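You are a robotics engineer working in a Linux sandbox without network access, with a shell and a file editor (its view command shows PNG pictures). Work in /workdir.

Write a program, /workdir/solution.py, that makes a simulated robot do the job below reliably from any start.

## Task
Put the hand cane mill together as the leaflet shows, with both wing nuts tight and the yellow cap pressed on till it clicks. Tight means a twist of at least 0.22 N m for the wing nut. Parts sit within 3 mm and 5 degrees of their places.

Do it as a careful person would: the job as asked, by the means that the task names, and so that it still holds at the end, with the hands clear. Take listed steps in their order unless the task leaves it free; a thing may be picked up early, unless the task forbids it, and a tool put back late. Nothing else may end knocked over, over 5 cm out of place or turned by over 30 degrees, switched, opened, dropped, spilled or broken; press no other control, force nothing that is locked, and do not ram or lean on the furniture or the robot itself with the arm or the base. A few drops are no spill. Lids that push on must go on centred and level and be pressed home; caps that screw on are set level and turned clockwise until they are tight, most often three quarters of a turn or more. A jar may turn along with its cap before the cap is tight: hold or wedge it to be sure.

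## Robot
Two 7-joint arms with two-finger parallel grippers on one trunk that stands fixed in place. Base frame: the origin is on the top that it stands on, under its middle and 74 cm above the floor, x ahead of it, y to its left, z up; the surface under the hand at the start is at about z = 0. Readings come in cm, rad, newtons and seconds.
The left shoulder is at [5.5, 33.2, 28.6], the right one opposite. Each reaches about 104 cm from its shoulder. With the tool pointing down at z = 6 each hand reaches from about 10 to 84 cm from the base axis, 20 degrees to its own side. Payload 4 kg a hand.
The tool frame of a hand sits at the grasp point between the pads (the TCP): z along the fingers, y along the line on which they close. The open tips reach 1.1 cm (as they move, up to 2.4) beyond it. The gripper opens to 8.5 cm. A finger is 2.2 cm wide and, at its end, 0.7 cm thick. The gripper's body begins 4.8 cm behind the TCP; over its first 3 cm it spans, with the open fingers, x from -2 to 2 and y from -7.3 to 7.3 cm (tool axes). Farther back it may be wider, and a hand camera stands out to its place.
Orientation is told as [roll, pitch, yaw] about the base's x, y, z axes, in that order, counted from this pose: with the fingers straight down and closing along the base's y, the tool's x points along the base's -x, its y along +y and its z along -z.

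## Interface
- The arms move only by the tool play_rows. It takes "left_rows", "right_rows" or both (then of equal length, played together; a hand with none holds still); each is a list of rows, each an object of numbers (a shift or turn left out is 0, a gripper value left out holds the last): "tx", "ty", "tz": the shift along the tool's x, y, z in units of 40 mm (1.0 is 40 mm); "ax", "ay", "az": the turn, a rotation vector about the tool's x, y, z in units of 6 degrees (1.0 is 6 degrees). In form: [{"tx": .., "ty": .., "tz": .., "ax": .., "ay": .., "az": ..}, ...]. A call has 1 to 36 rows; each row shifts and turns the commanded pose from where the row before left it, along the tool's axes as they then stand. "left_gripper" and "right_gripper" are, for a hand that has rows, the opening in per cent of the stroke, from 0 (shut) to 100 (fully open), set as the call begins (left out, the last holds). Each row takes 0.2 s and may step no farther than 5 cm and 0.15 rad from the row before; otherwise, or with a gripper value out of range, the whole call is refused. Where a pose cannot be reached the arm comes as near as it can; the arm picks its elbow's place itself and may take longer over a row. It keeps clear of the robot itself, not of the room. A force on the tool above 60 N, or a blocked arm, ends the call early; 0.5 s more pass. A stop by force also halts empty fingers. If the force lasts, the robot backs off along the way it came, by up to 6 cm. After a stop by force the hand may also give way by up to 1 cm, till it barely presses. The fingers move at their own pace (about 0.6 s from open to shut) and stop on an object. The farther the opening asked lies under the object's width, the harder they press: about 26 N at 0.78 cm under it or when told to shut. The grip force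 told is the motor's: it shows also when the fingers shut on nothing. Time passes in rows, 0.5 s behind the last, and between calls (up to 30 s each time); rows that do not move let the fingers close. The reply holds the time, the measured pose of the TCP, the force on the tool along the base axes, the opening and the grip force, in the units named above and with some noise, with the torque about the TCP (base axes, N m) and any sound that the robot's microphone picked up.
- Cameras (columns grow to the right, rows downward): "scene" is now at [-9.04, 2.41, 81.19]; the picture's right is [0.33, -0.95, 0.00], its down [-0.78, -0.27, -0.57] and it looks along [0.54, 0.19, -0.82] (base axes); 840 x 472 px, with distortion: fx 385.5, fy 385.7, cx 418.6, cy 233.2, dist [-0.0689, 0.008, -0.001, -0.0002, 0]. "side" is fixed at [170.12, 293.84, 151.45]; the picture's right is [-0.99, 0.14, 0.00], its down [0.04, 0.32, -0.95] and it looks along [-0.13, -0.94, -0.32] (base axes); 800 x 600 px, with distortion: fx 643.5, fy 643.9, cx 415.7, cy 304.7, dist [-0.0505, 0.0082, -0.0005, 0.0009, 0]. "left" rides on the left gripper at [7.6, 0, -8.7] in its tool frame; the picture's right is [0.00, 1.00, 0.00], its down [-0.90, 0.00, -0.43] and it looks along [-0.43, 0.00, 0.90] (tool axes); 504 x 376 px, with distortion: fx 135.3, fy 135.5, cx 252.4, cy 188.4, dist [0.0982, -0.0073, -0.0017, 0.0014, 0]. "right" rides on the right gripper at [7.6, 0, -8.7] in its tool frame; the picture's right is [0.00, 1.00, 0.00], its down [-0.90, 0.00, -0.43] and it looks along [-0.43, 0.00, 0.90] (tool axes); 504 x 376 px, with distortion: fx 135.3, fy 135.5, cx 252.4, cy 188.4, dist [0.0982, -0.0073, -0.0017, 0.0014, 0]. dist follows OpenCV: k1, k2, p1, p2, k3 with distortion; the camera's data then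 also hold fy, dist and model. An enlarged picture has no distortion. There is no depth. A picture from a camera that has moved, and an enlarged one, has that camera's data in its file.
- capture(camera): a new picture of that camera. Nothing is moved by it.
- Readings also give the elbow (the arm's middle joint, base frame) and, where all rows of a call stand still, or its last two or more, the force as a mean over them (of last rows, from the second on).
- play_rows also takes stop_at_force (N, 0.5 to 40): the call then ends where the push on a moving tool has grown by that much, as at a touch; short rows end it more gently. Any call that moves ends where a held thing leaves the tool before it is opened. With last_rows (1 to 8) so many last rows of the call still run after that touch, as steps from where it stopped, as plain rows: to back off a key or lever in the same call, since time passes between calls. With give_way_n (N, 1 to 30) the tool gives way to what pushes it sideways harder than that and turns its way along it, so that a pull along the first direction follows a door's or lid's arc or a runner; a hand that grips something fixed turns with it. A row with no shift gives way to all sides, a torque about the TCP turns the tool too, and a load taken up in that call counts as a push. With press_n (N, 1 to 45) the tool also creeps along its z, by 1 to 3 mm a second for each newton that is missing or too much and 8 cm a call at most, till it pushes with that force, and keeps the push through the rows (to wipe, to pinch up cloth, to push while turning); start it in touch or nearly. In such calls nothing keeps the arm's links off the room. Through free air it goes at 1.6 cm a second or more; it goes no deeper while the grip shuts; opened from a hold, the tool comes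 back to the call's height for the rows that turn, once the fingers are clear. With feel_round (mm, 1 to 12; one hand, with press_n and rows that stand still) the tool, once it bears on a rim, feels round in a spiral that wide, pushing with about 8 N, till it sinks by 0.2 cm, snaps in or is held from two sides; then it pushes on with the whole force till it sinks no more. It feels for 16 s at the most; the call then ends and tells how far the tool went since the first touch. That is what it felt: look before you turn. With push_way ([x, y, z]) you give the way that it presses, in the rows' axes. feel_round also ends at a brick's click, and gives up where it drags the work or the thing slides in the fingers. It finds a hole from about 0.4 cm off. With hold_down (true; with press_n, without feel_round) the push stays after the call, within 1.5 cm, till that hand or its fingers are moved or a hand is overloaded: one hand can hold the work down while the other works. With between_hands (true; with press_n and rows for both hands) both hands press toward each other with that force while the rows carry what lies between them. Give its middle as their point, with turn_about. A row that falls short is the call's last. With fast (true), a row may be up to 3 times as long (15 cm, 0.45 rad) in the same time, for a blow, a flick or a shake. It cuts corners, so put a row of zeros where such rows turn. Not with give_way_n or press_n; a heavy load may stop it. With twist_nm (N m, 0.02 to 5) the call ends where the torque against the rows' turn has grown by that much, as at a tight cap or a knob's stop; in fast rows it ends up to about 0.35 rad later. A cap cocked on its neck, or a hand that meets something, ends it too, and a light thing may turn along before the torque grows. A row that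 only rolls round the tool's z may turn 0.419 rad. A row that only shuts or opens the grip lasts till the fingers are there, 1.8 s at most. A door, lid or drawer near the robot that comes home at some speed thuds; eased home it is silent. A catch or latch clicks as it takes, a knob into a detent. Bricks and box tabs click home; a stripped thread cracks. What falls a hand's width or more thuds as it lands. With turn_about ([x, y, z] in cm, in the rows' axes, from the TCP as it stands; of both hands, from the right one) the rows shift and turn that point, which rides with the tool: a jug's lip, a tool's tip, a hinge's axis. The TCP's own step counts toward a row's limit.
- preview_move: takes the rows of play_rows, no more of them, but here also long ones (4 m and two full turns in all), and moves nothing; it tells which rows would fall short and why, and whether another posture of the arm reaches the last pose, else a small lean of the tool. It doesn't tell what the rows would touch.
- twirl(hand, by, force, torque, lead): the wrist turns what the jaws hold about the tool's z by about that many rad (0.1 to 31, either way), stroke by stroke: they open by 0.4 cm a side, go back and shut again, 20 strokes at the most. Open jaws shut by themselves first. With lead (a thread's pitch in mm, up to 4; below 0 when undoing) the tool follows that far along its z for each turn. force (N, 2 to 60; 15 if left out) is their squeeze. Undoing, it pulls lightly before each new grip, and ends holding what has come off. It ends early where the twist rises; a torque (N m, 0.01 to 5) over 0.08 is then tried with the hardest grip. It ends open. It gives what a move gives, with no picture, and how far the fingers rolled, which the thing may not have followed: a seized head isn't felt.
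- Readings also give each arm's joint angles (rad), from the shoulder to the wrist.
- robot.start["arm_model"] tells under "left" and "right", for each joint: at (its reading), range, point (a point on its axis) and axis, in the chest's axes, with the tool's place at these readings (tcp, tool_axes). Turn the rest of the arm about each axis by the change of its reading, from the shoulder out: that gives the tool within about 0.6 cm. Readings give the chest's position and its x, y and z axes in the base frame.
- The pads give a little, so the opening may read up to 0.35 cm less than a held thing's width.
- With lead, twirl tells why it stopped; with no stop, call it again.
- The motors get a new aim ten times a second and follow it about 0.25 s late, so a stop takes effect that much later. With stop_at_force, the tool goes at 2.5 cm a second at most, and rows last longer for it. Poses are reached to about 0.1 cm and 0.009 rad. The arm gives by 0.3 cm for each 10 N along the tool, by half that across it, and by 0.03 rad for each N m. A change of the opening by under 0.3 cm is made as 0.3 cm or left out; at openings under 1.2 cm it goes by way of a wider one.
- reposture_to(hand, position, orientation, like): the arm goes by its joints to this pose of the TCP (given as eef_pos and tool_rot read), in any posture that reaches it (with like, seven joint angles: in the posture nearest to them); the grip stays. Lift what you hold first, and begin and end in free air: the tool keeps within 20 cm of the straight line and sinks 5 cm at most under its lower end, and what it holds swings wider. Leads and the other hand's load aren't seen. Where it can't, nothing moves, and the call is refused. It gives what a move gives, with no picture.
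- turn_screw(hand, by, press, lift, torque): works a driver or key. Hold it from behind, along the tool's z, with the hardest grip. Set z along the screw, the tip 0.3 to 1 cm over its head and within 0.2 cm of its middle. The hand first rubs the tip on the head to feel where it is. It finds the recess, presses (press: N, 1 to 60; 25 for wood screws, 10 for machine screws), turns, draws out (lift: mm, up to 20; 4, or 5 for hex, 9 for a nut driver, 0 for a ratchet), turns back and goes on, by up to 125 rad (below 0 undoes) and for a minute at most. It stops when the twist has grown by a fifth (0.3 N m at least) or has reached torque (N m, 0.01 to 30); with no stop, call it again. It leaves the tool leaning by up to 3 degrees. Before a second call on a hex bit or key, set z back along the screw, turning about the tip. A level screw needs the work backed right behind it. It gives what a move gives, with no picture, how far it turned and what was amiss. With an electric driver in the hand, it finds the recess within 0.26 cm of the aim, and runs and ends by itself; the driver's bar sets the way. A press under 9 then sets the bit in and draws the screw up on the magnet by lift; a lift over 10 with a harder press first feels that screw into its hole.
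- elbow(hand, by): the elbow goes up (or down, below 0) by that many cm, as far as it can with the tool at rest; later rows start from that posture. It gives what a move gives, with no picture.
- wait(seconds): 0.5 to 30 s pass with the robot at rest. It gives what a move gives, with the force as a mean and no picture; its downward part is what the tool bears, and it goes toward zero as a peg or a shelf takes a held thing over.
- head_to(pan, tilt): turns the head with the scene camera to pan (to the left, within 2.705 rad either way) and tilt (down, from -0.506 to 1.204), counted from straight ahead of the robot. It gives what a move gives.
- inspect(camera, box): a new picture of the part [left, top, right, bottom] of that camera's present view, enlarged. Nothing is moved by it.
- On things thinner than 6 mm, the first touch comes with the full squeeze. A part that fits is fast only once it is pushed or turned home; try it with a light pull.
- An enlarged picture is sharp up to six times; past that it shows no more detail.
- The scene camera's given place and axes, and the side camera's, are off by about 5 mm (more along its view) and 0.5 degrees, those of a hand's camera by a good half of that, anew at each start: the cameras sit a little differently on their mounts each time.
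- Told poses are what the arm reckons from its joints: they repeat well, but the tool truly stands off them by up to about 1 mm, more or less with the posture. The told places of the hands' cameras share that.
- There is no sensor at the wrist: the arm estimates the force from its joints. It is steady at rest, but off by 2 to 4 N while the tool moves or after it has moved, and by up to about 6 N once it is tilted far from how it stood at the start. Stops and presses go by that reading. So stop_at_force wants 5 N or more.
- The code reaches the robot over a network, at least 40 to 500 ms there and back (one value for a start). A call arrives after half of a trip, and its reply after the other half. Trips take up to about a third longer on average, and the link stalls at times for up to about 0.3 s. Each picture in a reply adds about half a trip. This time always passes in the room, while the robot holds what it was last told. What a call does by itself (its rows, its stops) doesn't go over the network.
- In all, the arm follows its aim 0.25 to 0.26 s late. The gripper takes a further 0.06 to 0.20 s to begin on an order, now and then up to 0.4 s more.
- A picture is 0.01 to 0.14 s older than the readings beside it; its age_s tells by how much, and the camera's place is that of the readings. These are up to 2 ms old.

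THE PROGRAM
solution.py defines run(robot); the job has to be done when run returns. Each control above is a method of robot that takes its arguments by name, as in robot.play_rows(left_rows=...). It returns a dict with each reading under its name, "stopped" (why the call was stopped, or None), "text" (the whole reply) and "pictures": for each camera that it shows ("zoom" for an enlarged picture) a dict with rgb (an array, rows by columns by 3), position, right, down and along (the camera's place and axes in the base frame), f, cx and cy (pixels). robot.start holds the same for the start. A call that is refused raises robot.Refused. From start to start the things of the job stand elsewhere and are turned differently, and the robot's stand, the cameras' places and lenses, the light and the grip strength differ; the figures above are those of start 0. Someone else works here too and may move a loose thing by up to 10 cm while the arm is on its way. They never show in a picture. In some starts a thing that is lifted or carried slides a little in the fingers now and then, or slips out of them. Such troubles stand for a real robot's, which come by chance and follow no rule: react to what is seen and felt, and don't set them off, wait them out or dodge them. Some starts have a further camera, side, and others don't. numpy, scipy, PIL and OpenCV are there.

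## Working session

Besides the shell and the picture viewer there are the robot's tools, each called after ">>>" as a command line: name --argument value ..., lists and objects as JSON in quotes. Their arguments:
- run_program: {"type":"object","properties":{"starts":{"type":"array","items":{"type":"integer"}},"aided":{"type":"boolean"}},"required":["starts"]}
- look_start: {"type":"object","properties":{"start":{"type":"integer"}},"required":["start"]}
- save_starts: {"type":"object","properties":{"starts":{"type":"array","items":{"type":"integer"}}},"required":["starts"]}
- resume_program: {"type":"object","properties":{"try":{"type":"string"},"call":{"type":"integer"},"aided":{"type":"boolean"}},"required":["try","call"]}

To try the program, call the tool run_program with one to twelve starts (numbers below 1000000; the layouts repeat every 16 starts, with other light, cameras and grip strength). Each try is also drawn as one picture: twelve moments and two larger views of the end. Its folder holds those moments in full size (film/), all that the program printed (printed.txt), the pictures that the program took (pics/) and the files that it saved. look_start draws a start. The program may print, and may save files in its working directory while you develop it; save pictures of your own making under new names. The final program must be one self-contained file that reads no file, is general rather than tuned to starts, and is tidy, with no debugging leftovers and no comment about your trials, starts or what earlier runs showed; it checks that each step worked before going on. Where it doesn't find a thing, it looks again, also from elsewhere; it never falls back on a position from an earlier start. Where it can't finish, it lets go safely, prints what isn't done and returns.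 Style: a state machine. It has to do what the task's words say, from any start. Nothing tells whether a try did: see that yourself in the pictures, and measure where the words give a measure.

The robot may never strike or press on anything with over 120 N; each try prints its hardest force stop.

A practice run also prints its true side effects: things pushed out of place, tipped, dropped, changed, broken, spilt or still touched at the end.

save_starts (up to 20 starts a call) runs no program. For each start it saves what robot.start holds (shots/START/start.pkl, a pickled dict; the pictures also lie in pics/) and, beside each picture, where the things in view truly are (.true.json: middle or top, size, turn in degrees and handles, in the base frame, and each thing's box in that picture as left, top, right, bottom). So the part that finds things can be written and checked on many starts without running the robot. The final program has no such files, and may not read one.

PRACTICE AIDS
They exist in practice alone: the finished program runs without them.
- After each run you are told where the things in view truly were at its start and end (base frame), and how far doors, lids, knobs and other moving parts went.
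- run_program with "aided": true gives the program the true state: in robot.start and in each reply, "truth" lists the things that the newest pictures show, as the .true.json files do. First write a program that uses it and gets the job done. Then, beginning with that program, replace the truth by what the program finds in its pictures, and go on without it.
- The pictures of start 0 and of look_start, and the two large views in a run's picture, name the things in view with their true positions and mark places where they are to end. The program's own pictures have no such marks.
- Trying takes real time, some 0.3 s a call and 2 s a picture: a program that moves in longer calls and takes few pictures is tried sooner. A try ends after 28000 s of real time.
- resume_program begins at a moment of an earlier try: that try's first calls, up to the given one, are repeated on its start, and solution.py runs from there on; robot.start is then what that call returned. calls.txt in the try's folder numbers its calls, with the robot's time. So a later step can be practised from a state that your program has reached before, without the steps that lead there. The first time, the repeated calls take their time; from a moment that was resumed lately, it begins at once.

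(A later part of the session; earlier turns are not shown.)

View /workdir/runs/069_start117/film.png

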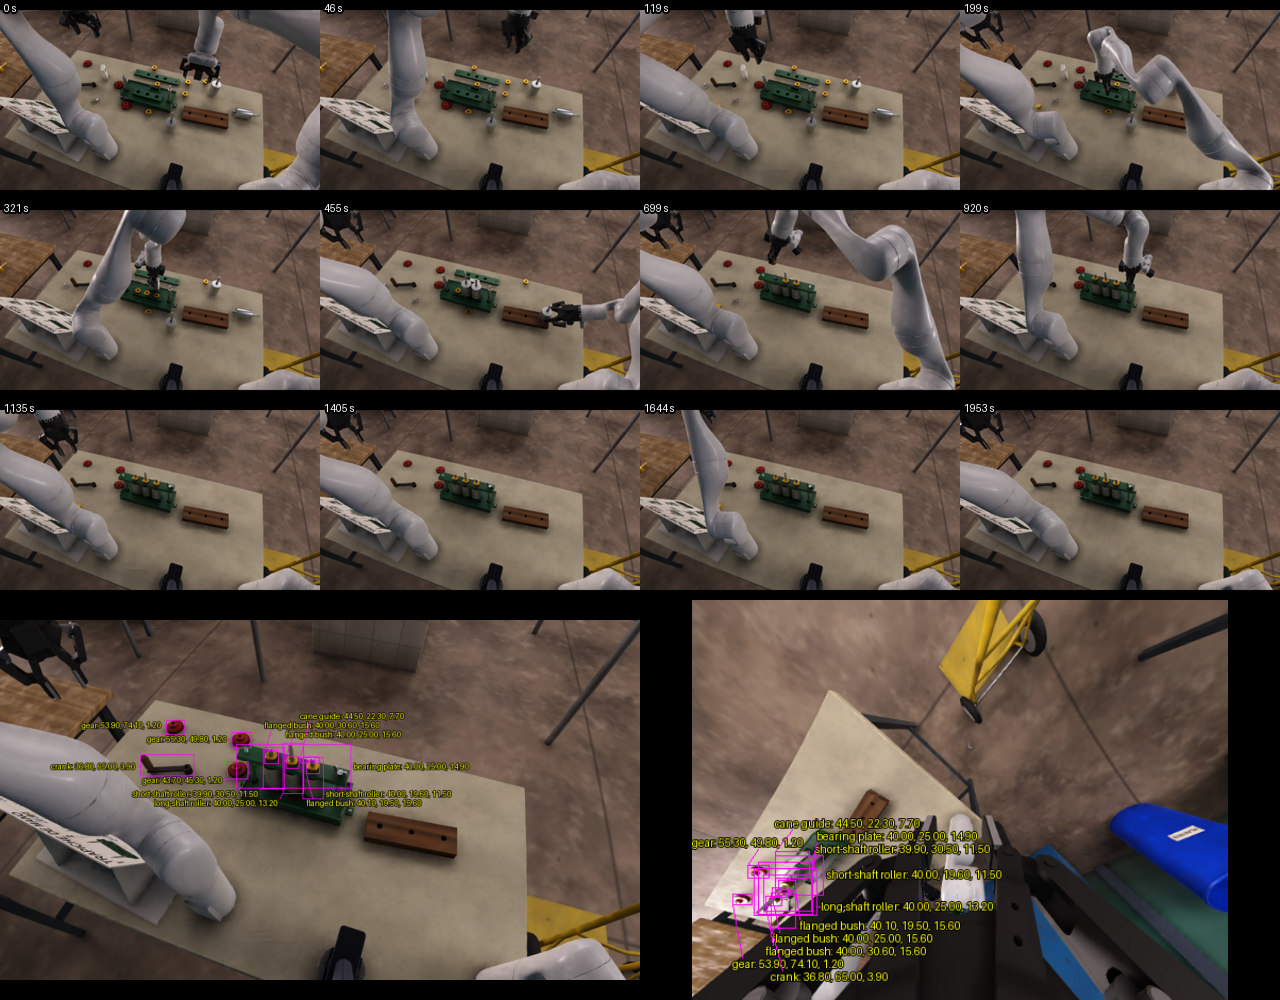

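View /workdir/runs/069_start118/film.png

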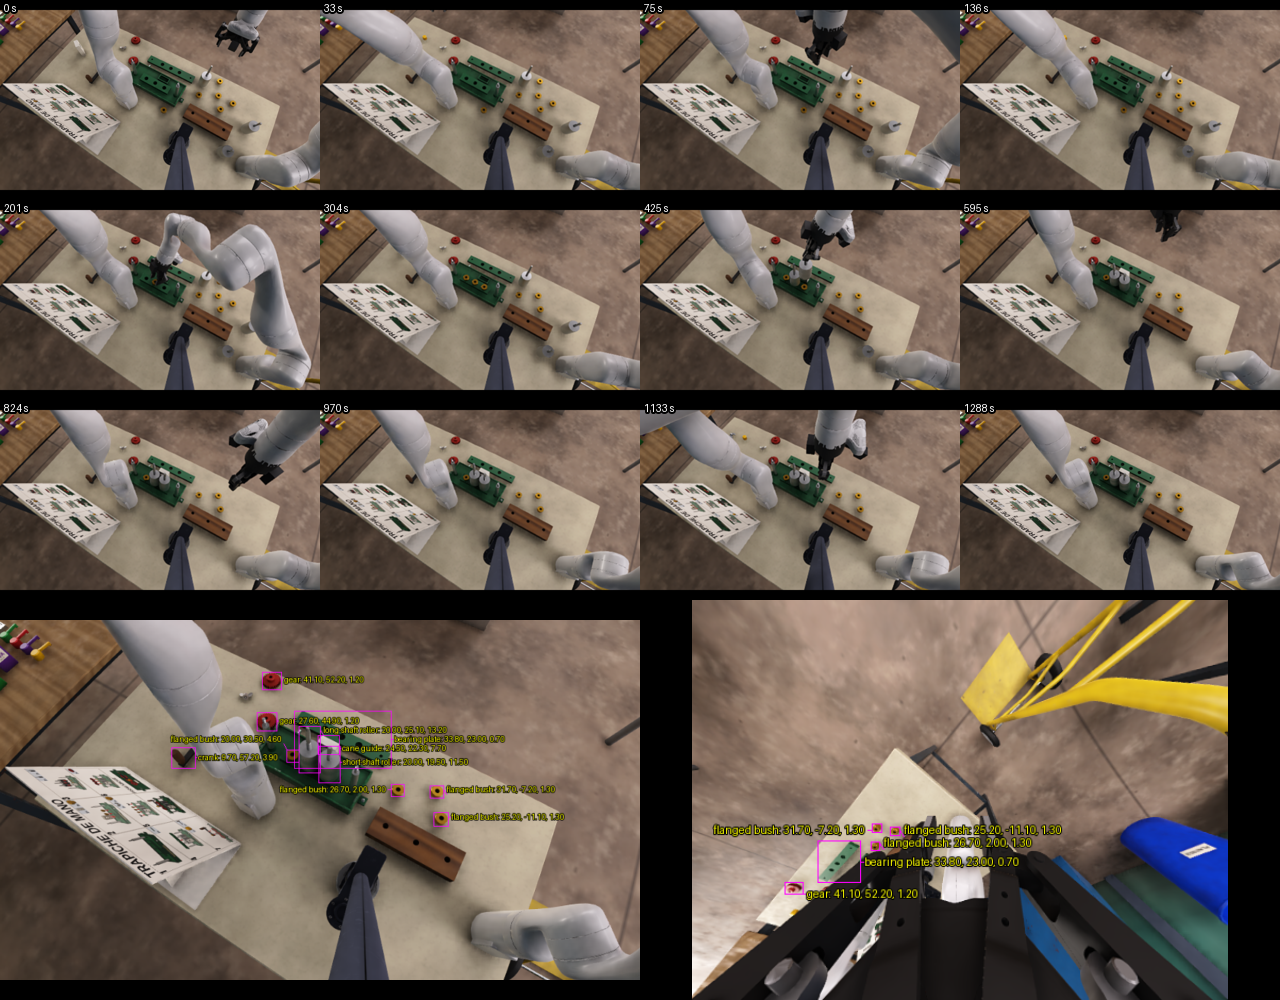

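```bash
cd /workdir; cat src/e_kinds.py src/g_world.py src/h_plan.py
```

```text
from d_arm import *  # DEV


# ----------------------------------------------------------------------------------------------
# The kinds of things: how they look, how they can lie and how they can be held
# ----------------------------------------------------------------------------------------------
class Hold:
    """The tool's pose in the frame of the thing that it holds, the width there, and how much worse it is than
    the best hold. lean and roll: how far the tool may stand from the vertical with it, and its closing line
    from the level. fits: whether it does for fitting the part."""

    def __init__(self, pose, width, cost, lean=1.27, roll=0.1, fits=True):
        self.pose, self.width, self.cost, self.lean, self.roll, self.fits = pose, width, cost, lean, roll, fits
        self.opening = round(width + 0.8, 1) if width else 0.0


def holds(width, point, tilts, turns=(0,), rest=np.eye(4), depth=0.0, cost=0.0, aside=0.0, **limits):
    """Holds on a thing in that rest that close along y, tilted about that line and turned about the
    vertical (in degrees). The pads' ends reach down to depth under the thing's point. They lie aside
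    of it toward the hand, so that they also clear the table once the thing is laid over."""
    found = []
    for tilt, about in itertools.product(np.radians(tilts), np.radians(turns)):
        above = shift(aside * np.sign(tilt), 0, 0.55 * (1 + abs(math.cos(tilt)) + abs(math.sin(tilt))) - depth)
        pose = shift(*point) @ inverse(rest) @ turn(z=about) @ above @ turn(y=tilt) @ DOWN @ shift(z=1.1 - tip_reach(width))
        found.append(Hold(pose, width, cost, **limits))
    return found


class Kind:
    """middle: the point that looks like its middle. spot: half the width of its patch of colour.
    rests: for each way of lying on the table, the tilt and the turn after which it looks the same.
    folds: in how many turns about its z it is the same to the hand."""

    def __init__(self, name, count, shape, colour, middle, spot, rests, fill=0.85, folds=1, grips=()):
        self.name, self.count, self.shape, self.colour = name, count, shape, colour
        self.middle, self.spot, self.fill = np.array(middle, float), spot, fill
        self.corners = np.vstack(shape.corners)
        self.radius = float(np.linalg.norm(self.corners - self.middle, axis=1).max())
        self.alike = np.array([turn(z=FULL * k / folds) for k in range(folds)])
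        self.holds = list(grips)
        self.rests = []
        for tilt, period in rests:
            x, y, _ = apply(tilt, self.middle)
            self.rests.append((shift(-x, -y, -apply(tilt, self.corners)[:, 2].min()) @ tilt, period))

    def cloud(self):
        return self.shape.cloud(1.0)

    def fine_cloud(self):
        return self.shape.cloud(0.25)

    def spread(self, rest):
        """How far it reaches from its middle over the table in that rest."""
        return float(np.linalg.norm(apply(self.rests[rest][0], self.corners)[:, :2], axis=1).max())

    def turns(self, rest, step):
        """Its poses in that rest about the origin, turned from each other by about step."""
        pose, period = self.rests[rest]
        count = max(1, round(period / step))
        return [turn(z=period * k / count) @ pose for k in range(count)]


class Thing:
    """One thing of a kind, where it was last seen. rest: how it lies, or None if it leans some other way."""

    def __init__(self, kind, pose, rest=0, score=1.0):
        self.kind, self.pose, self.rest, self.score = kind, pose, rest, score
        self.longness = 0.0

    @property
    def middle(self):
        return apply(self.pose, self.kind.middle)

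    @property
    def corners(self):
        return apply(self.pose, self.kind.corners)

    @property
    def period(self):
        """The turn about the vertical after which it looks the same."""
        return FULL if self.rest is None else self.kind.rests[self.rest][1]

    @property
    def doubt(self):
        """How far off it may be from where it was seen."""
        return ANYHOW if self.rest is None else FLAT * (1, 1, 1, 1, 1, self.period > 0)

    @property
    def body(self):
        return self.kind.shape, self.pose


FULL = 2 * PI
FLAT = np.array([0.6, 0.6, 0, 0, 0, 0.15])  # how far off a thing may be that lies on the table
ANYHOW = np.array([0.5, 0.5, 0.2, 0.15, 0.15, 0.15])  # and one that leans
UPRIGHT, UPSIDE_DOWN, ON_SIDE, ON_FACE, ON_BACK = np.eye(4), turn(x=PI), turn(y=PI / 2), turn(x=PI / 2), turn(x=-PI / 2)
ON_RIMS, ON_WINGS = turn(y=1.107), turn(x=1.97)  # how a bush and a wing nut lie
ON_ONE_WING = [turn(x=1.661) @ turn(z=roll) for roll in (-0.229, 0.229)]
STEEP = (0, 20, -20, 40, -40)
ANY_TILT = (*STEEP, 55, -47, 68)
ROLLER_HOLDS = holds(1.1, (0, 0, 13.4), (0, 20, -20), lean=0.6) + holds(5.2, (0, 0, 5.6), (-45, -55, -65, -90), cost=0.5)

BASE = Kind("base", 1, base_shape(), "green", (0, -0.85, 2.5), 6.0, [(UPRIGHT, FULL)])
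RACK = Kind("rack", 1, rack_shape(), "brown", (0, 0, 2.5), 4.0, [(UPRIGHT, PI)])
LEAFLET = Kind("leaflet", 1, leaflet_shape(), "pale", (7.5, 0, 13.5), 12.0, [(UPRIGHT, FULL)])
PLATE = Kind("plate", 1, plate_shape(), "green", (0, 0, 0.7), 2.2, [(UPRIGHT, PI)], folds=2,
             grips=holds(4.4, (0, 0, 0.2), (28, 40, -28, -40)) + holds(4.4, (1.2, 0, 0.2), (20, -20, 35, -35), (0, 180), cost=0.7)
             + holds(4.4, (0, 0, 0.35), (0,)))
BUSH = Kind("bush", 6, bush_shape(), "yellow", (0, 0, 1.5), 1.6,
            [(UPRIGHT, 0), (UPSIDE_DOWN, 0), (ON_RIMS, FULL), (ON_SIDE, FULL)], folds=24,
            grips=holds(3.2, (0, 0, 1.5), ANY_TILT) + holds(3.2, (0, 0, 2.25), ANY_TILT, rest=UPSIDE_DOWN)
            + holds(3.2, (0, 0, 2.2), (0, 20, -20), (0, 180), ON_SIDE, 1.0))
CAP = Kind("cap", 1, cap_shape(), "yellow", (0, 0, 1.1), 1.2, [(UPRIGHT, 0), (UPSIDE_DOWN, 0), (ON_SIDE, FULL)], folds=24,
           grips=holds(2.5, (0, 0, 0.4), STEEP) + holds(2.5, (0, 0, 0.25), (45, -45), aside=0.35)
           + holds(2.5, (0, 0, 1.95), (0, 45, -45), rest=UPSIDE_DOWN, aside=0.35) + holds(2.5, (0, 0, 1.0), (0,), (0, 180), ON_SIDE, 0.9))
GEAR = Kind("gear", 3, gear_shape(), "red", (0, 0, 1.2), 2.8, [(UPRIGHT, PI / 3), (UPSIDE_DOWN, PI / 3), (ON_SIDE, FULL)], folds=6,
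            grips=holds(2.6, (0, 0, 1.45), STEEP) + holds(5.8, (0, 0, 0.6), (45, -45), depth=0.35, cost=1.0, fits=False)
            + holds(5.8, (0, 0, 0.6), (45, -45), rest=UPSIDE_DOWN, depth=0.7, cost=1.0, fits=False))
CRANK = Kind("crank", 1, crank_shape(), "black", (4.5, 0, 1.4), 1.0, [(UPRIGHT, FULL), (ON_FACE, FULL), (ON_BACK, FULL)], 0.55,
             grips=holds(1.7, (2.3, 0, 0.9), (0, 20), (180,)) + holds(1.7, (2.3, 0, 0.9), (0, 20, -20), cost=0.3)
             + holds(2.3, (11, 0, 4.3), (45, -45), (90, -90), depth=0.9, cost=1.0, aside=0.35, fits=False)
             + holds(2.3, (11, 0, 4.8), (0,), (90, -90), ON_FACE, 0.9, 1.0, fits=False)
             + holds(2.3, (11, 0, 4.8), (0,), (90, -90), ON_BACK, 0.9, 1.0, fits=False))
SHORT = Kind("short roller", 2, roller_shape(False), "pale", (0, 0, 7.7), 2.6, [(UPRIGHT, 0), (ON_SIDE, FULL)], 0.3, 24, ROLLER_HOLDS)
LONG = Kind("long roller", 1, roller_shape(True), "pale", (0, 0, 7.7), 2.6, [(UPRIGHT, 0), (ON_SIDE, FULL)], 0.3, 24, ROLLER_HOLDS)
GUIDE = Kind("cane guide", 1, guide_shape(), "pale", (0, 0, 4.5), 1.8,
             [(UPRIGHT, PI), (UPSIDE_DOWN, PI), (ON_FACE, FULL), (ON_SIDE, FULL)], 0.5, 2,
             holds(2.2, (0, 0, 3.7), (0, 20, -20)) + holds(2.2, (0, 0, 6.5), STEEP, cost=0.5)
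             + holds(2.2, (0, 0, 3.0), STEEP, rest=UPSIDE_DOWN) + holds(2.2, (0, 0, 3.8), (0, 45, -45), (0, 180), ON_SIDE, 0.8, 0.3)
             + holds(5.0, (0, 0, 6.5), ANY_TILT, (90, -90), ON_FACE, 0.85, 0.3))
NUT = Kind("wing nut", 2, nut_shape(), "pale", (0, 0, 1.25), 1.2,
           [(UPRIGHT, PI), (ON_WINGS, FULL), (UPSIDE_DOWN, PI), *((rest, FULL) for rest in ON_ONE_WING)], 0.45, 2,
           holds(1.7, (0, 0, 0.4), STEEP) + holds(4.2, (0, 0, 1.98), ANY_TILT, (90, -90), ON_WINGS, 0.32, fits=False)
           + holds(4.2, (0, 0, 1.88), (34, -34), (90,), UPSIDE_DOWN, 0.45, 2.0, 1.0, fits=False)
           + [hold for rest in ON_ONE_WING
              for hold in holds(4.2, (0, 0, 1.88), ANY_TILT, (90, -90), rest, 0.6, 1.2, roll=0.25, fits=False)])
ROLLERS = (LONG, SHORT)
PARTS = (PLATE, GEAR, BUSH, CAP, CRANK, SHORT, LONG, GUIDE, NUT)
from f_find import *  # DEV


# ----------------------------------------------------------------------------------------------
# What stands on the table, and the ways over it
# ----------------------------------------------------------------------------------------------
COLUMN = Shape().lathe([(5.0, 0), (5.0, 60)], 16, False)  # the foot and upper link of an arm
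MAST = Shape().lathe([(7.0, 0), (7.0, 60)], 16, False)
MARGINS = (0.25, 0.6, 1.2, 2.5)
MAY_MOVE = 10.0  # how far someone else may have moved a loose thing
UNSEEN_HEIGHT = 28.0  # what is kept clear while the table isn't known


@functools.lru_cache(64)
def hand_points(*widths):
    """Points on the fingers at these openings, and on the rest of the hand at the last."""
    return np.vstack([finger_shape(width).cloud(0.7) for width in widths]), hand_shape(widths[-1]).cloud(1.5)


class Relief:
    """The heights of the bodies over the table, widened by each of the margins."""
    CELL, CORNER, SIZE = 0.2, np.array([-40.0, -100.0]), (800, 1050)

    def __init__(self, bodies, floor=0.0, margins=MARGINS):
        solids = [apply(pose, corners) for shape, pose in bodies for corners in shape.corners]
        self.heights = np.full((len(margins), *self.SIZE), floor, np.float32)
        for corners in sorted(solids, key=lambda corners: corners[:, 2].max()):
            top = max(floor, float(corners[:, 2].max()))
            outline = cv2.convexHull(np.round((corners[:, 1::-1] - self.CORNER[::-1]) / self.CELL * 8).astype(np.int32))
            for heights, margin in zip(self.heights, margins):
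                cv2.fillConvexPoly(heights, outline, top, shift=3)
                cv2.polylines(heights, [outline], True, top, math.ceil(2 * margin / self.CELL - 0.01), shift=3)

    def clearances(self, poses, points):
        """For each margin, pose and point, how high the point stays over the heights."""
        placed = np.asarray(poses, np.float32)[:, :3] @ np.c_[points, np.ones(len(points))].T.astype(np.float32)
        x, y = (np.clip((placed[:, k] - self.CORNER[k]) / self.CELL + 0.5, 0, self.SIZE[k] - 1).astype(int) for k in (0, 1))
        return placed[:, 2] - self.heights[:, x, y]

    def gaps(self, poses, points):
        """For each margin and pose, the least of the points' clearances."""
        return np.hstack([self.clearances(poses[start:start + 200], points).min(2) for start in range(0, len(poses), 200)])

    def crowding(self, poses, *widths):
        """What it costs to lower the hand to each pose: more the closer it comes to anything, infinite where it touches."""
        fingers, hand = (self.gaps(poses, points) for points in hand_points(*widths))
        costs = (fingers[1] < 0.1) + 0.3 * (fingers[2] < 0.1) + (hand[2] < 1.0) + 0.3 * (hand[3] < 2.0)
        return np.where((fingers[0] < 0.1) | (hand[1] < 0.4), np.inf, costs)

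    def free_spots(self, outline, count=20):
        """The places within the outline that have the most room round them."""
        within = np.zeros(self.SIZE, np.uint8)
        cv2.fillConvexPoly(within, ((outline - self.CORNER) / self.CELL)[:, ::-1].astype(np.int32), 1)
        free, inside = (cv2.distanceTransform(mask, cv2.DIST_L2, 5) * self.CELL for mask in (np.uint8(self.heights[0] == 0), within))
        room, spots = np.minimum(free, 2 * inside - 2.0), []
        while len(spots) < count and room.max() > 4.0:
            cell = np.unravel_index(room.argmax(), room.shape)
            spots.append(self.CORNER + np.array(cell) * self.CELL)
            cv2.circle(room, (int(cell[1]), int(cell[0])), round(11 / self.CELL), 0, -1)
        return spots


class World:
    """All that is known of the table."""

    def __init__(self, arms):
        self.arms = arms
        self.robot = [(MAST, shift()), *((COLUMN, shift(*arm.shoulder[:2])) for arm in arms)]
        self.base = self.rack = self.leaflet = None
        self.loose, self.seated = [], {}  # the seated parts by their seats
        self.top = None  # the outline of what is known to be table, once it has been looked over
        self.shunned = []  # poses of the tool at which something went wrong

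    @property
    def things(self):
        return [thing for thing in (self.base, self.rack, self.leaflet, *self.loose, *self.seated.values()) if thing]

    def missing(self):
        """The kinds of the things that have not been found, one entry for each."""
        return [kind for kind in (RACK, *PARTS) for _ in range(kind.count - sum(thing.kind is kind for thing in self.things))]

    def note_top(self):
        feet = np.vstack([apply(self.base.pose, rectangle(25, 20, 0)), *(thing.corners for thing in self.things)])
        self.top = cv2.convexHull(feet[feet[:, 2] < 1.0, :2].astype(np.float32))[:, 0]

    def on_top(self, points):
        return all(cv2.pointPolygonTest(self.top, (float(x), float(y)), False) > 0 for x, y, _ in points)

    def sort_rollers(self):
        """Lets the loose roller that looks the longest count as the long one."""
        rollers = sorted((thing for thing in self.loose if thing.kind in ROLLERS), key=lambda roller: -roller.longness)
        seated = [thing.kind for thing in self.seated.values()]
        kinds = [kind for kind in ROLLERS for _ in range(kind.count - seated.count(kind))]
        for roller, kind in zip(rollers, kinds[-len(rollers):] if rollers and rollers[0].longness < 0 else kinds):
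            roller.kind = kind

    def forget(self, thing):
        self.loose = [other for other in self.loose if other is not thing]
        self.seated = {seat: other for seat, other in self.seated.items() if other is not thing}
        self.rack = None if thing is self.rack else self.rack

    def unsecured(self):
        """The seated parts that a knock could unseat: those with nothing over them, till the plate is on."""
        seated = list(self.seated.values())
        if any(thing.kind is PLATE for thing in seated):
            return []
        return [thing for thing in seated if not any(np.linalg.norm((other.middle - thing.middle)[:2]) < 1
                                                     and other.middle[2] > thing.middle[2] for other in seated)]

    def bodies(self, without=None):
        return [*self.robot, *(thing.body for thing in self.things if thing is not without)]

    def mill(self):
        """The base with what is seated on it, as one shape in the base's frame."""
        shape = Shape().add(BASE.shape, np.eye(4))
        for thing in self.seated.values():
            shape.add(thing.kind.shape, inverse(self.base.pose) @ thing.pose)
        return shape

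    def relief(self, without=None):
        return Relief(self.bodies(without), UNSEEN_HEIGHT if self.top is None else 0.0)

    def route(self, arm, goal, widths, load=None):
        """The poses of a short and clear way to above the goal (straight up, then across), or None."""
        held, points = load and load.thing, list(hand_points(*widths))
        relief = self.relief(held)
        maybe = Relief([thing.body for thing in self.loose if thing is not held], margins=(MAY_MOVE,))
        if load:
            points.append(apply(inverse(load.grasp), held.kind.cloud))
        points, ways = np.vstack(points), []
        for level, hump in itertools.product((0, 10, 15, 20, 25, 30, 35, 41, 48), (0, 0.2, 0.45)):
            start, end = arm.raised(arm.pose, level), arm.raised(goal, level)
            length = start[2, 3] - arm.pose[2, 3] + end[2, 3] - goal[2, 3] + 60 * hump
            if ways and length > min(cost for cost, _ in ways):
                continue
            poses = np.array(arm.swing(start, end, hump))
            gaps = relief.gaps(np.linspace(poses[:-1], poses[1:], 2, False, axis=1).reshape(-1, 4, 4), points)
            if gaps[0].min() > min(0.0, gaps[0, 0] - 0.3):
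                near, strain = (gaps < np.array(MARGINS)[:, None]).sum(1), np.maximum(0, 0.1 - arm.postures(poses)[1]).sum()
                cost = length + near @ (3000, 300, 30, 8) + 10 * (maybe.gaps(poses, points) < 1.0).sum() + 200 * strain
                ways.append((cost, [start, start, *poses, end]))
        return min(ways, key=lambda way: way[0], default=(0, None))[1]
from g_world import *  # DEV


# ----------------------------------------------------------------------------------------------
# Choosing the arm and the hold, and where a part has to be set down to be taken anew
# ----------------------------------------------------------------------------------------------
REGRIP, RAKING = 4.0, 6.0  # the cost of setting a part down on the way, and of dragging it by its top
SHAKY = ((LONG, 0), (SHORT, 0), (NUT, 2))  # rests in which nothing is set down on the table
STRADDLE = 2.4  # the opening that the ways are checked with at least, since the fingers may close round a stud
NUDGES = np.vstack([ring(length, 0, 12) for length in (3.0, 5.5, 9.0)])


class Leg:
    """One carry or drag. grasp: the tool's pose in the thing's frame. end: the thing's pose at the end,
    and rest its way of lying there, or None at its seat."""

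    def __init__(self, arm, hold, grasp, end, rest, dragged=False):
        self.arm, self.hold, self.grasp, self.end, self.rest, self.dragged = arm, hold, grasp, end, rest, dragged


def reach_costs(arm, poses, rise):
    """How hard it is for the arm to come down to each pose from so much higher."""
    margin = np.minimum(arm.postures(poses)[1], arm.postures(shift(z=rise) @ poses)[1])
    return np.where(margin > 0, 2.5 * np.maximum(0, 1 - margin / 0.4) ** 2, np.inf)


def tool_costs(world, relief, tools, hold, rise=7.0, upright=0.5):
    """For each arm, the cost of the hold at each of the tool's poses. upright weighs the tool's lean."""
    costs = np.full((len(world.arms), *tools.shape[:-2]), np.inf)
    usable = (np.abs(tools[..., 2, 1]) < hold.roll) & (tools[..., 2, 2] < -math.cos(hold.lean))
    costs[:, usable] = [reach_costs(arm, tools[usable], rise) for arm in world.arms]
    usable &= np.isfinite(costs).any(0)
    if usable.any():
        tools = tools[usable]
        lean = np.arccos(np.clip(-tools[:, 2, 2], -1, 1))
        failed = sum(np.abs((tools - tool) * (3, 3, 3, 1)).max((1, 2)) < 1.0 for tool in world.shunned)
        crowding = relief.crowding(tools, max(hold.width, STRADDLE * hold.fits), hold.opening)
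        costs[:, usable] += hold.cost + crowding + upright * lean ** 2 + 3.0 * failed
    return costs


def hold_costs(world, relief, kind, poses, sweep=(0.0,), **options):
    """The cost of each hold on the thing at each pose, by pose, arm, hold and turn that leaves it alike.
    The hand has to be able to turn it there through the angles of sweep."""
    placed = np.array([(np.array(poses) @ turn(z=angle))[:, None] @ kind.alike for angle in sweep])
    costs = np.array([tool_costs(world, relief, placed @ hold.pose, hold, **options).max(1) for hold in kind.holds])
    return costs.transpose(2, 1, 0, 3)


def stands(world, relief, thing, nudges=()):
    """The (pose, rest) pairs in which the thing can be set down: at a free spot, nudged, or in the rack."""
    kind = thing.kind
    rests = [rest for rest in range(len(kind.rests)) if (kind, rest) not in SHAKY]
    stops = [(shift(*nudge) @ thing.pose, thing.rest) for nudge in nudges if thing.rest or thing.rest == 0 and kind not in ROLLERS]
    stops += [(shift(*spot) @ pose, rest) for spot in relief.free_spots(world.top) for rest in rests for pose in kind.turns(rest, PI / 4)]
    clear = relief.gaps([pose for pose, _ in stops], kind.cloud)[2] > -0.1 if stops else []
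    stops = [(pose, rest) for (pose, rest), free in zip(stops, clear) if free and world.on_top(apply(pose, kind.cloud[::10]))]
    if kind in ROLLERS and world.rack:
        others = [other.middle for other in world.loose if other is not thing]
        holes = [world.rack.pose @ shift(x=x, z=RACK_TOP - STUB) for x in RACK_HOLES]
        stops += [(hole, 0) for hole in holes if all(np.linalg.norm((other - hole[:3, 3])[:2]) > 6 for other in others)]
    return stops


def pinches(thing):
    """Holds that do for moving the thing as it lies. The less squarely and fully the pads meet it, the worse they are."""
    cloud, found = apply(thing.pose, thing.kind.fine_cloud), []
    for yaw in heading(lengthwise(cloud)) + np.arange(12) * PI / 12:
        local = apply(turn(z=-yaw), cloud)
        for x in np.arange(local[:, 0].min() + 0.5, local[:, 0].max() - 0.4, 0.3 + 0.06 * thing.kind.radius):
            wide = local[np.abs(local[:, 0] - x) < 1.2]
            band = wide[(np.abs(wide[:, 0] - x) < 0.85) & (wide[:, 2] > 0.33)]
            if len(band) < 10:
                continue
            low, high = wide[:, 1].min(), wide[:, 1].max()
            one, other = band[band[:, 1] < band[:, 1].min() + 0.08], band[band[:, 1] > band[:, 1].max() - 0.08]
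            skew = np.linalg.norm(np.maximum(0, np.maximum(one.min(0) - other.max(0), other.min(0) - one.max(0)))[::2]) / (high - low)
            cost = 4 * skew + 3 * (high - low - np.ptp(band[:, 1])) + 0.05 * abs(x - local[:, 0].mean())
            if high - low < 6.5 and cost < 2.5:
                point = x, (low + high) / 2, max(0.11, min(one[:, 2].max(), other[:, 2].max()) - 1.0)
                for hold in holds(math.ceil((high - low) * 5) / 5, point, ANY_TILT[:6], (0, 180), cost=cost):
                    found.append(Hold(inverse(thing.pose) @ turn(z=yaw) @ hold.pose, hold.width, hold.cost, roll=0.35, fits=False))
    itself = Relief([thing.body])
    return [hold for hold in found if itself.gaps([thing.pose @ hold.pose], np.vstack(hand_points(hold.opening + 0.6)))[0, 0] > 0.1]


def rakes(thing):
    """Holds with shut fingers that only bear on the thing's top, to drag it where no finger fits beside it."""
    cloud = apply(thing.pose, thing.kind.fine_cloud)
    top = cloud[cloud[:, 2] > cloud[:, 2].max() - 0.15].mean(0)
    return [Hold(inverse(thing.pose) @ hold.pose, 0.0, RAKING + 2 * np.linalg.norm(aside), fits=False)
            for aside in (np.zeros(3), *ring(0.7, 0, 6)) for hold in holds(0.0, top + aside, (0, 40, -40), range(0, 360, 30))]


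def plan_pinch(world, now, then, thing, stops, remaining):
    """The cost and leg of the best way to one of the stops with a pinch: a drag, or a carry if the thing hangs
    in balance. From each stop the rest of the way costs remaining. now, then: the reliefs at both ends."""
    ends = np.array([pose for pose, _ in stops])
    ways = np.linspace(thing.pose, ends, 7, axis=1)
    unturned = np.abs(ends - thing.pose)[:, :3, :3].max((1, 2)) < 1e-6
    drags = np.flatnonzero(unturned & (np.linalg.norm(ends - thing.pose, axis=(1, 2)) < 10))
    buried = [(now.clearances(ways[end], thing.kind.cloud)[0] < -0.1).sum(1) for end in drags]
    drags = [end for end, counts in zip(drags, buried) if counts.max() <= counts[0]]
    found = [(tool_costs(world, now, thing.pose[None] @ hold.pose, hold), hold) for hold in pinches(thing) + rakes(thing)]
    found.sort(key=lambda pinch: pinch[0].min())
    weight, best = apply(thing.pose, thing.kind.cloud.mean(0)), (np.inf, None)
    for taking, hold in found[:150]:
        tool, costs = thing.pose @ hold.pose, np.full((2, len(world.arms), len(stops)), np.inf)
        if taking.min() + remaining.min() >= best[0]:
            break
        if hold.width and np.linalg.norm((apply(tool, (0, 0, 1.2)) - weight)[:2]) < 2.2:
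            costs[0] = 1.0 + 2 * hold.cost + taking + tool_costs(world, then, ends @ hold.pose, hold)
        if drags:
            across = np.abs(unit((ends[drags] - thing.pose)[:, :3, 3]) @ np.cross(UP, tool[:3, 1]))
            costs[1][:, drags] = tool_costs(world, now, ways[drags] @ hold.pose, hold).max(2) + across
        costs += remaining
        dragged, arm, end = np.unravel_index(costs.argmin(), costs.shape)
        if costs.min() < best[0]:
            best = costs.min(), Leg(world.arms[arm], hold, hold.pose, *stops[end], bool(dragged))
    return best


def plan(world, thing, seat, coming=()):
    """The cost of bringing the thing to the seat, and the first leg. With coming, the bodies that
    are to be fitted before it, that leg only makes it ready."""
    kind, now, then = thing.kind, world.relief(thing), Relief([*world.bodies(thing), *coming])
    taking = hold_costs(world, now, kind, [thing.pose])[0]
    ends = [(pose, None) for pose in seat.poses(world)]
    leaving = hold_costs(world, then, kind, [pose for pose, _ in ends], seat.sweep, rise=seat.rise, upright=seat.upright)
    leaving[:, :, [not hold.fits for hold in kind.holds]] = np.inf
    totals = taking.min(2) + leaving.min(3) + (np.inf if coming else 0)
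    if totals.min() > REGRIP and (stops := stands(world, then, thing, NUDGES)):
        standing = hold_costs(world, then, kind, [pose for pose, _ in stops])
        onward = leaving.min((0, 3))
        for _ in range(3):
            remaining = REGRIP + (standing.min(3) + onward).min((1, 2))
            onward = np.minimum(onward, (standing.min(3) + remaining[:, None, None]).min(0))
        ends, leaving = ends + stops, np.concatenate([leaving, standing + remaining[:, None, None, None]])
        totals = np.concatenate([totals, taking.min(2) + leaving[-len(stops):].min(3)])
        if taking.min() > REGRIP or np.isinf(totals.min()):
            cost, leg = plan_pinch(world, now, then, thing, stops, remaining)
            if cost < totals.min():
                return cost, leg
    end, arm, hold = np.unravel_index(totals.argmin(), totals.shape)
    taken, left = kind.alike[taking[arm, hold].argmin()], kind.alike[leaving[end, arm, hold].argmin()]
    pose, rest = ends[end]
    return totals.min(), Leg(world.arms[arm], kind.holds[hold], taken @ kind.holds[hold].pose, pose @ left @ inverse(taken), rest)


def plan_aside(world, carry, grasp):
    """The best leg that sets the held thing down again if it is held with that grasp, or None."""
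    thing, leg = carry.thing, carry.leg
    kind, relief = thing.kind, world.relief(thing)
    stops = stands(world, relief, thing)
    if leg.dragged or not stops:
        return None
    ends = np.array([pose for pose, _ in stops])[:, None] @ kind.alike
    costs = tool_costs(world, relief, ends @ grasp, leg.hold)[world.arms.index(leg.arm)]
    stop, left = np.unravel_index(costs.argmin(), costs.shape)
    return Leg(leg.arm, leg.hold, grasp, ends[stop, left], stops[stop][1]) if np.isfinite(costs.min()) else None


def hemmed_in(world, thing, coming):
    """Whether the thing will be hard to take once the coming bodies stand on the mill, and was not before."""
    fixed = [*world.robot, *(other.body for other in world.things if other not in world.loose)]
    now, then = (hold_costs(world, Relief(bodies), thing.kind, [thing.pose]).min() for bodies in (fixed, [*fixed, *coming]))
    return then >= now + 2.0
```

```bash
cd /workdir; cat src/k_skills.py
```

```text
from j_seats import *  # DEV


# ----------------------------------------------------------------------------------------------
# Taking, setting down and fitting parts
# ----------------------------------------------------------------------------------------------
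TOUCH = 8.0  # N
IN_FINGERS = np.array([0.25, 0.05, 0.25, 0.01, 0.06, 0.02])  # how far off a held thing may be, in the tool's axes
ASKEW = (-0.15, 0, 0.15), np.linspace(-0.75, 0.75, 11), np.linspace(-0.45, 0.45, 7)  # how it may turn when it is knocked
MILL_DOUBT = np.array([0.15, 0.15, DEPTH_DOUBT, 0, 0, 0.003])
STUD_DOUBT = np.array([0.2, 0.2, 0, 0, 0, 0])
SEAT_DOUBT = np.array([0.1, 0.1, 0.3, 0.02, 0.02, 0.1])
PECKS = [np.zeros(3), np.zeros(3), *ring(0.25, 0, 4)]
THREAD_PITCH, THREAD_LENGTH = 0.125, 0.75
TIGHT = 0.45  # N m, with room for the arm's error of reckoning
HARDEST_PRESS = 50.0  # N


class Changed(Setback):
    """A closer look has shown that the plan was made on a wrong belief."""


class Lost(Setback):
    """A thing is not where it should be. near: where to look for it first."""

    def __init__(self, thing, near, how):
        super().__init__(f"the {thing.kind.name} {how}")
        self.thing, self.near = thing, near


class Carry:
    """A thing in an arm's fingers, on one leg of its way."""

    def __init__(self, thing, leg):
        self.thing, self.leg, self.arm = thing, leg, leg.arm
        self.grasp = inverse(thing.pose) @ leg.arm.pose

    @property
    def pose(self):
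        """Where the thing is now."""
        self.thing.pose = self.arm.pose @ inverse(self.grasp)
        return self.thing.pose

    @property
    def empty(self):
        return self.arm.width < 0.3

    def over(self, goal):
        return self.pose[2, 3] - goal[2, 3]

    def beside(self, goal):
        return np.linalg.norm((self.pose - goal)[:2, 3]) > 0.5


class Fitter(Rig):
    """The rig with the skills that the assembly takes."""
    carry = None

    def clear_above(self, thing, tool, hold):
        """The tool's pose lifted till the finger tips stand over the thing."""
        lowest = apply(tool, hand_points(hold.width, hold.opening)[0])[:, 2].min()
        return shift(z=thing.corners[:, 2].max() + 1.5 - lowest) @ tool

    def sight(self, arm, thing, span=1.2):
        """Looks for the thing near where it should lie, and notes where it truly does."""
        extent = apply(thing.pose, LONG.corners) if thing.kind in ROLLERS else thing.corners
        view, screens, middle = arm.look(around(extent, span)), self.world.bodies(thing), shift(*thing.middle)
        poses = [moved(thing.pose, (0, 0, 0, 0, 0, angle), middle) for angle in np.radians((0, -12, 12, -24, 24) if thing.period else (0,))]
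        seen, kind = closest_fit(view, thing, poses, span, screens), thing.kind
        if thing.rest is not None and kind.spread(thing.rest) > 4.0:
            seen = slid_along(view, seen, MAY_MOVE, screens)
        log(self, "sight", view, [seen.body], seen.score, delta(thing.pose, seen.pose))  # DEV
        if seen.score < PLAIN:
            other = other_ways(view, thing, 2 * span, screens)
            log(self, "other", view, [other.body], other.score, other.rest, delta(thing.pose, other.pose))  # DEV
            if other.score > max(seen.score + 0.15, SHOWS + 0.1) and view.clear(other.middle[None])[0]:
                thing.pose, thing.rest = other.pose, other.rest
                raise Changed(f"the {kind.name} lies another way")
        if seen.score < SHOWS:
            raise Lost(thing, thing.middle, "is not where it was")
        thing.pose = seen.pose
        if np.linalg.norm(seen.middle - middle[:3, 3]) > 2 * span:
            raise Changed(f"the {kind.name} has moved")
        if kind in ROLLERS:
            thing.longness = longness([view], thing, screens)
            log(self, "longness", None, None, kind.name, thing.longness)  # DEV
            self.world.sort_rollers()
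        if thing.kind is not kind:
            raise Changed(f"that is not the {kind.name}")

    def approach(self, thing, leg):
        self.travel(leg.arm, self.clear_above(thing, thing.pose @ leg.grasp, leg.hold), leg.hold.opening)
        self.sight(leg.arm, thing)

    def take(self, thing, leg):
        """Picks the thing up."""
        arm, hold, tool = leg.arm, leg.hold, thing.pose @ leg.grasp
        above = self.clear_above(thing, tool, hold)
        arm.follow([above, above, tool], stop_at_force=TOUCH)
        log(self, "down", None, None, delta(tool, arm.pose))  # DEV
        if np.linalg.norm((arm.pose - tool)[:3, 3]) > 0.5:
            arm.follow([above] * 2, pace=2.0)
            raise Lost(thing, thing.middle, "could not be reached")
        arm.grip(0)
        self.carry = Carry(thing, leg)
        if leg.dragged: log(self, "pinch", arm.look(around(thing.corners, 1)), [thing.body], arm.width, hold.width, hold.cost)  # DEV
        if not leg.dragged:
            if arm.follow([shift(z=3) @ arm.pose] * 3, pace=1.5, stop_at_force=25) and not self.carry.empty:
                raise Setback(f"the {thing.kind.name} does not lift freely")
            self.check()

    def check(self, points=()):
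        """Looks at the held thing, and at the points, and notes how it now sits in the fingers. Gives the view."""
        carry = self.carry
        arm, thing, pose = carry.arm, carry.thing, carry.pose
        if carry.empty:
            raise Setback(f"the {thing.kind.name} is not in the fingers")
        if arm.width < carry.leg.hold.width - 0.6:
            raise Setback(f"the {thing.kind.name} has turned in the fingers")
        view, pads = arm.look([*around(thing.corners, 0.6), *points]), arm.pose @ shift(z=1.2)
        shape, across, screens = thing.kind.shape, pads[:3, [0, 2]].T, [(self.world.mill(), self.world.base.pose)]
        if len(edge_hits([view], shape, pose, screens)) < 40:
            return view
        poses = [moved(pose, (0, 0, 0, 0, angle, 0), pads) for angle in np.linspace(-0.36, 0.36, 9)]
        poses = [pose, *(slid for _, slid in search(view, shape, poses, 1.0, across, keep=2, screens=screens))]
        support, found = best_fit(view, shape, poses, IN_FINGERS, pads, screens, trust=0.08)
        if support < PLAIN:
            poses = [moved(pose, (0, 0, 0, *turns), pads) for turns in itertools.product(*ASKEW)]
            poses = [slid for _, slid in search(view, shape, poses, 1.2, across, keep=6, screens=screens)]
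            other, askew = best_fit(view, shape, [found, *poses], 2 * IN_FINGERS, pads, screens)
            log(self, "askew", view, [(shape, askew)], support, other, delta(np.eye(4), inverse(pads) @ askew @ inverse(pose) @ pads))  # DEV
            if other > max(support + 0.12, PLAIN):
                support, found = other, askew
        log(self, "check", view, [(thing.kind.shape, found)], support, delta(np.eye(4), inverse(pads) @ found @ inverse(pose) @ pads), arm.width, arm.reading("contact_force")[2])  # DEV
        if support < 0.7 * SHOWS:
            raise Setback(f"the {thing.kind.name} has turned in the fingers")
        thing.pose, carry.grasp = found, inverse(found) @ arm.pose
        return view

    def bring(self, pose):
        self.travel(self.carry.arm, pose @ self.carry.grasp, load=self.carry)

    def aim(self, gate):
        """Where the leg truly ends for this arm, from a look at the held thing and the mill or rack together."""
        world, thing, leg = self.world, self.carry.thing, self.carry.leg
        view = self.check(apply(leg.end, ring(min(thing.kind.radius + 2.5, 7.0), gate, 8)))
        shape, pose = (world.mill(), world.base.pose) if leg.rest is None else world.rack.body
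        if thing.kind is CAP:  # it fits closely, and the crank's hub shows how the shaft leans in its bushes
            shape, pose = world.seated[SEATS[-2]].body
        screens = [thing.body, *world.robot]
        poses = [pose, *(place for _, place in search(view, shape, [pose], 0.6, screens=screens))]
        support, found = best_fit(view, shape, poses, MILL_DOUBT, shift(*leg.end[:3, 3]), screens)
        log(self, "aim", view, [(shape, found), thing.body], support, delta(leg.end, found @ inverse(pose) @ leg.end))  # DEV
        if leg.rest is not None and support < 0.6 * SHOWS:
            raise Lost(world.rack, world.rack.middle, "is not where it was")
        goal = found @ inverse(pose) @ leg.end
        if thing.kind is NUT:  # the plate has play round the studs, so the stud itself counts where it shows
            stud = stud_shape(gate)
            poses = [goal, *(place for _, place in search(view, stud, [goal], 0.3, screens=screens))]
            support, found = best_fit(view, stud, poses, STUD_DOUBT, None, screens)
            log(self, "stud", view, [(stud, found), thing.body], support, delta(goal, found))  # DEV
            goal = found if support > PLAIN else goal
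        return goal

    def line_up(self, target):
        """Brings the held thing's origin to the target's. Turns too small for the arm to follow are left out."""
        carry = self.carry
        for attempt in range(4):
            off = target[:3, 3] - carry.pose[:3, 3]
            if attempt == 0 and np.linalg.norm(rotvec(inverse(carry.pose) @ target)) > min(0.012, 0.1 / carry.thing.kind.radius):
                tool = target @ carry.grasp
            elif np.linalg.norm(off[:2]) > 0.05 or abs(off[2]) > 0.2:
                tool = shift(*off) @ carry.arm.pose
            else:
                break
            if carry.arm.follow([tool], pace=0.7, stop_at_force=BUMP):
                break
        log(self, "line", None, None, attempt, delta(target, carry.pose))  # DEV

    def lower(self, goal, height, force=TOUCH):
        """Lowers the held thing straight to that height over the goal, slowly at first, unless it meets something."""
        carry = self.carry
        drop, tool = carry.over(goal) - height, carry.arm.pose
        poses = [shift(z=-depth) @ tool for depth in (*np.arange(0.15, min(drop, 0.8), 0.15), drop)]
        carry.arm.follow(poses, pace=0.4, stop_at_force=force)
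        log(self, "lower", None, None, carry.over(goal))  # DEV

    def insert(self, seat):
        """Brings the held thing down through the seat's gates, till it is at least so far in that it would
        drop home. Gives the seat's pose as the arm found it."""
        carry = self.carry
        self.bring(shift(*self.world.base.pose[:3, :3] @ seat.berth) @ shift(z=seat.gates[0] + 2.0) @ carry.leg.end)
        for gate, below in zip(seat.gates, (*seat.gates[1:], None)):
            height = seat.landing if below is None else below + 1.4
            for peck in PECKS:
                goal = self.aim(gate)
                if peck is PECKS[0]: peck = peck + NOISE * np.random.randn(3) * (1, 1, 0)  # DEV
                self.line_up(shift(*peck) @ shift(z=gate + 0.4) @ goal)
                self.work_down(goal, height, seat.key)
                if carry.over(goal) < max(height + 0.3, min(gate / 2, 0.75)) and not carry.beside(goal):
                    break
                carry.arm.follow([shift(z=gate + 0.9 - carry.over(goal)) @ carry.arm.pose] * 2, pace=0.8)
            else:
                raise Setback(f"the {carry.thing.kind.name} does not go in")
        return goal

    def work_down(self, goal, height, key):
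        """Lowers the held thing to that height over the goal. Where it is stopped, it is turned to and fro
        so that its bore finds the hexagon, or moved round till it finds the hole."""
        carry, arm, hopeful, wiggled = self.carry, self.carry.arm, True, False
        for _ in range(4):
            self.lower(goal, height - 0.4)
            if carry.empty:
                raise Setback(f"the {carry.thing.kind.name} is not in the fingers")
            if carry.over(goal) < height + 0.3 or not hopeful:
                break
            wiggled = not wiggled and carry.over(goal) < key + 0.2
            if wiggled:
                stopped = arm.circle([WIGGLE[0], WIGGLE[-1], 0.0], carry.pose[:3, 3], press_n=5)
            else:
                stopped = arm.press([arm.pose] * 2, press_n=8, feel_round=2.5)
                hopeful = bool(stopped)
            log(self, "wiggle" if wiggled else "feel", None, None, stopped and stopped[30:75], delta(goal, carry.pose))  # DEV
            self.check()
            if carry.beside(goal):
                break
            self.level()

    def level(self):
        """Sets the held thing upright about its origin, if it has tipped in the fingers."""
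        pose = self.carry.pose
        if np.linalg.norm(pose[:2, 2]) > 0.02:
            upright = shift(*pose[:3, 3]) @ turn(z=heading(pose[:3, 0]))
            self.carry.arm.follow([upright @ self.carry.grasp], pace=0.4, stop_at_force=BUMP)
            log(self, "level", None, None, delta(upright, pose), delta(upright, self.carry.pose))  # DEV

    def holds_fast(self):
        """Tries the held thing with a light pull."""
        arm = self.carry.arm
        tool = arm.pose
        stopped = arm.follow([shift(z=0.9) @ tool], pace=0.15, stop_at_force=6.0)
        log(self, "pull", None, None, stopped and stopped[:90], delta(tool, arm.pose), arm.reading("contact_force"))  # DEV
        return bool(stopped) and arm.pose[2, 3] < tool[2, 3] + 0.6

    def screw_down(self, goal):
        """Starts the held wing nut on its thread and turns it by half turns till it twice resists the twist.
        The pads hold its hub, and their edges drive its wings."""
        carry = self.carry
        arm, hold, stud = carry.arm, carry.leg.hold.pose, goal[:3, 3] + np.clip((carry.pose - goal)[:3, 3] / 2, -0.1, 0.1)
        start = turn(z=heading((carry.leg.end @ carry.leg.grasp @ inverse(hold))[:3, 0])) @ hold
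        angle = wrap(rotvec(inverse(start) @ arm.pose)[2] - 2) + 2
        arm.circle([min(angle - PI, -0.1)], stud, press_n=6)
        carry.grasp = hold
        angle, total, resisted = max(PI, angle + 0.1), PI, False
        for stroke in range(22):
            back = PI if angle > PI - 0.2 else 0.0
            angle -= back
            foot = goal[2, 3] + max(0.0, THREAD_LENGTH - THREAD_PITCH * total / FULL)
            tool = shift(*stud[:2], foot) @ turn(z=-angle) @ start
            arm.grip(5.6)
            arm.circle([back], stud)
            arm.follow([tool])
            arm.grip(0)
            if not 0.3 < arm.width < 3.3:
                self.let_go()
                raise Lost(carry.thing, stud, "is not on its stud")
            stopped = arm.circle([min(angle - PI, -0.8)], stud, 0.1, twist_nm=TIGHT)
            gone = wrap(rotvec(inverse(tool) @ arm.pose)[2] - PI / 2) + PI / 2
            angle, total = angle + gone, total + gone
            if stopped or stroke == 0: log(self, "stroke", None, None, stopped and stopped[:60], gone, total / FULL, arm.width, (arm.pose - tool)[:3, 3], arm.reading("contact_force"))  # DEV
            if stopped and resisted and gone < 0.7:
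                return
            if stroke == 2 and not self.holds_fast():
                raise Setback("the wing nut has not found its thread")
            resisted = bool(stopped)
        raise Setback("the wing nut does not get tight")

    def clicked(self):
        return any("snap" in sound or "click" in sound for sound in self.link.sounds)

    def press_home(self, arm, cap):
        """Presses on the cap's top with shut fingers, a little harder each time, till it clicks."""
        top = shift(*cap.middle[:2], cap.corners[:, 2].max() + tip_reach(0) + 0.6) @ turn(z=heading(-arm.pose[:3, 0])) @ DOWN
        arm.follow([shift(z=1) @ top] * 3, opening=0)
        arm.follow([top])
        idle = arm.reading("contact_force")[2]
        while not self.clicked() and arm.reading("contact_force")[2] - idle < HARDEST_PRESS and arm.pose[2, 3] > top[2, 3] - 2.0:
            if arm.follow([shift(z=-0.2) @ arm.pose] * 2):
                break
        log(self, "press", None, None, self.link.sounds, arm.reading("contact_force")[2] - idle, delta(top, arm.pose))  # DEV
        arm.follow([shift(z=3) @ top] * 2, pace=2.0, opening=LOOKING_WIDTH)

    def let_go(self):
        """Opens the fingers and lifts them clear."""
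        carry, self.carry = self.carry, None
        carry.thing.pose = carry.pose
        carry.arm.grip(carry.leg.hold.opening)
        carry.arm.follow([self.clear_above(carry.thing, carry.arm.pose, carry.leg.hold)] * 3, pace=2.0)

    def find_over(self, thing, goal, height, first=()):
        """Looks for the thing at the goal or up to that height over it, in the first views or else from
        elsewhere. Notes its pose, and gives the support of its edges."""
        kind, screens, readings = thing.kind, self.world.bodies(thing), []
        turns = [angle for angle in np.arange(-8, 9) * min(0.2, 0.6 / kind.spread(0)) if abs(angle) <= kind.rests[0][1] / 2]
        raised = [shift(z=rise) @ goal @ turn(z=angle) for rise in np.arange(0, height + 0.1, 0.2) for angle in turns]
        for view in itertools.chain(first, self.looks_at([thing, Thing(kind, raised[-1])], thing.middle)):
            poses = [goal, *(pose for _, pose in search(view, kind.shape, raised, 0.1 if view in first else 0.3, keep=3, screens=screens))]
            support, pose = best_fit(view, kind.shape, poses, SEAT_DOUBT, None, screens)
            readings.append((support * (pose[2, 3] > goal[2, 3] - 0.45), pose))
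            log(self, "sits", view, [(kind.shape, readings[-1][1])], readings[-1][0], delta(goal, readings[-1][1]))  # DEV
            if readings[-1][0] > PLAIN:
                break
        support, thing.pose = max(readings, key=lambda reading: reading[0])
        thing.rest = 0
        return support

    def set_down(self):
        """Sets the held thing down where its leg ends, or drags it there."""
        thing, leg = self.carry.thing, self.carry.leg
        if leg.dragged and leg.hold.width:
            leg.arm.follow([shift(*(leg.end - thing.pose)[:2, 3], 0.1) @ leg.arm.pose] * 2, pace=0.5, stop_at_force=15)
        elif leg.dragged:
            leg.arm.press([leg.arm.pose] * 5 + [shift(*(leg.end - thing.pose)[:2, 3]) @ leg.arm.pose], pace=0.4, press_n=6)
        elif thing.kind in ROLLERS and leg.rest == 0:
            self.insert(IN_RACK)
        else:
            self.bring(shift(z=3.0) @ leg.end)
            with contextlib.suppress(Setback):
                self.check()
                self.line_up(shift(z=0.5) @ leg.end)
            self.lower(leg.end, -0.15, 6.0)
        self.let_go()
        thing.pose, thing.rest = shift(*(thing.pose - leg.end)[:2, 3]) @ leg.end, leg.rest
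        self.sight(leg.arm, thing)
```

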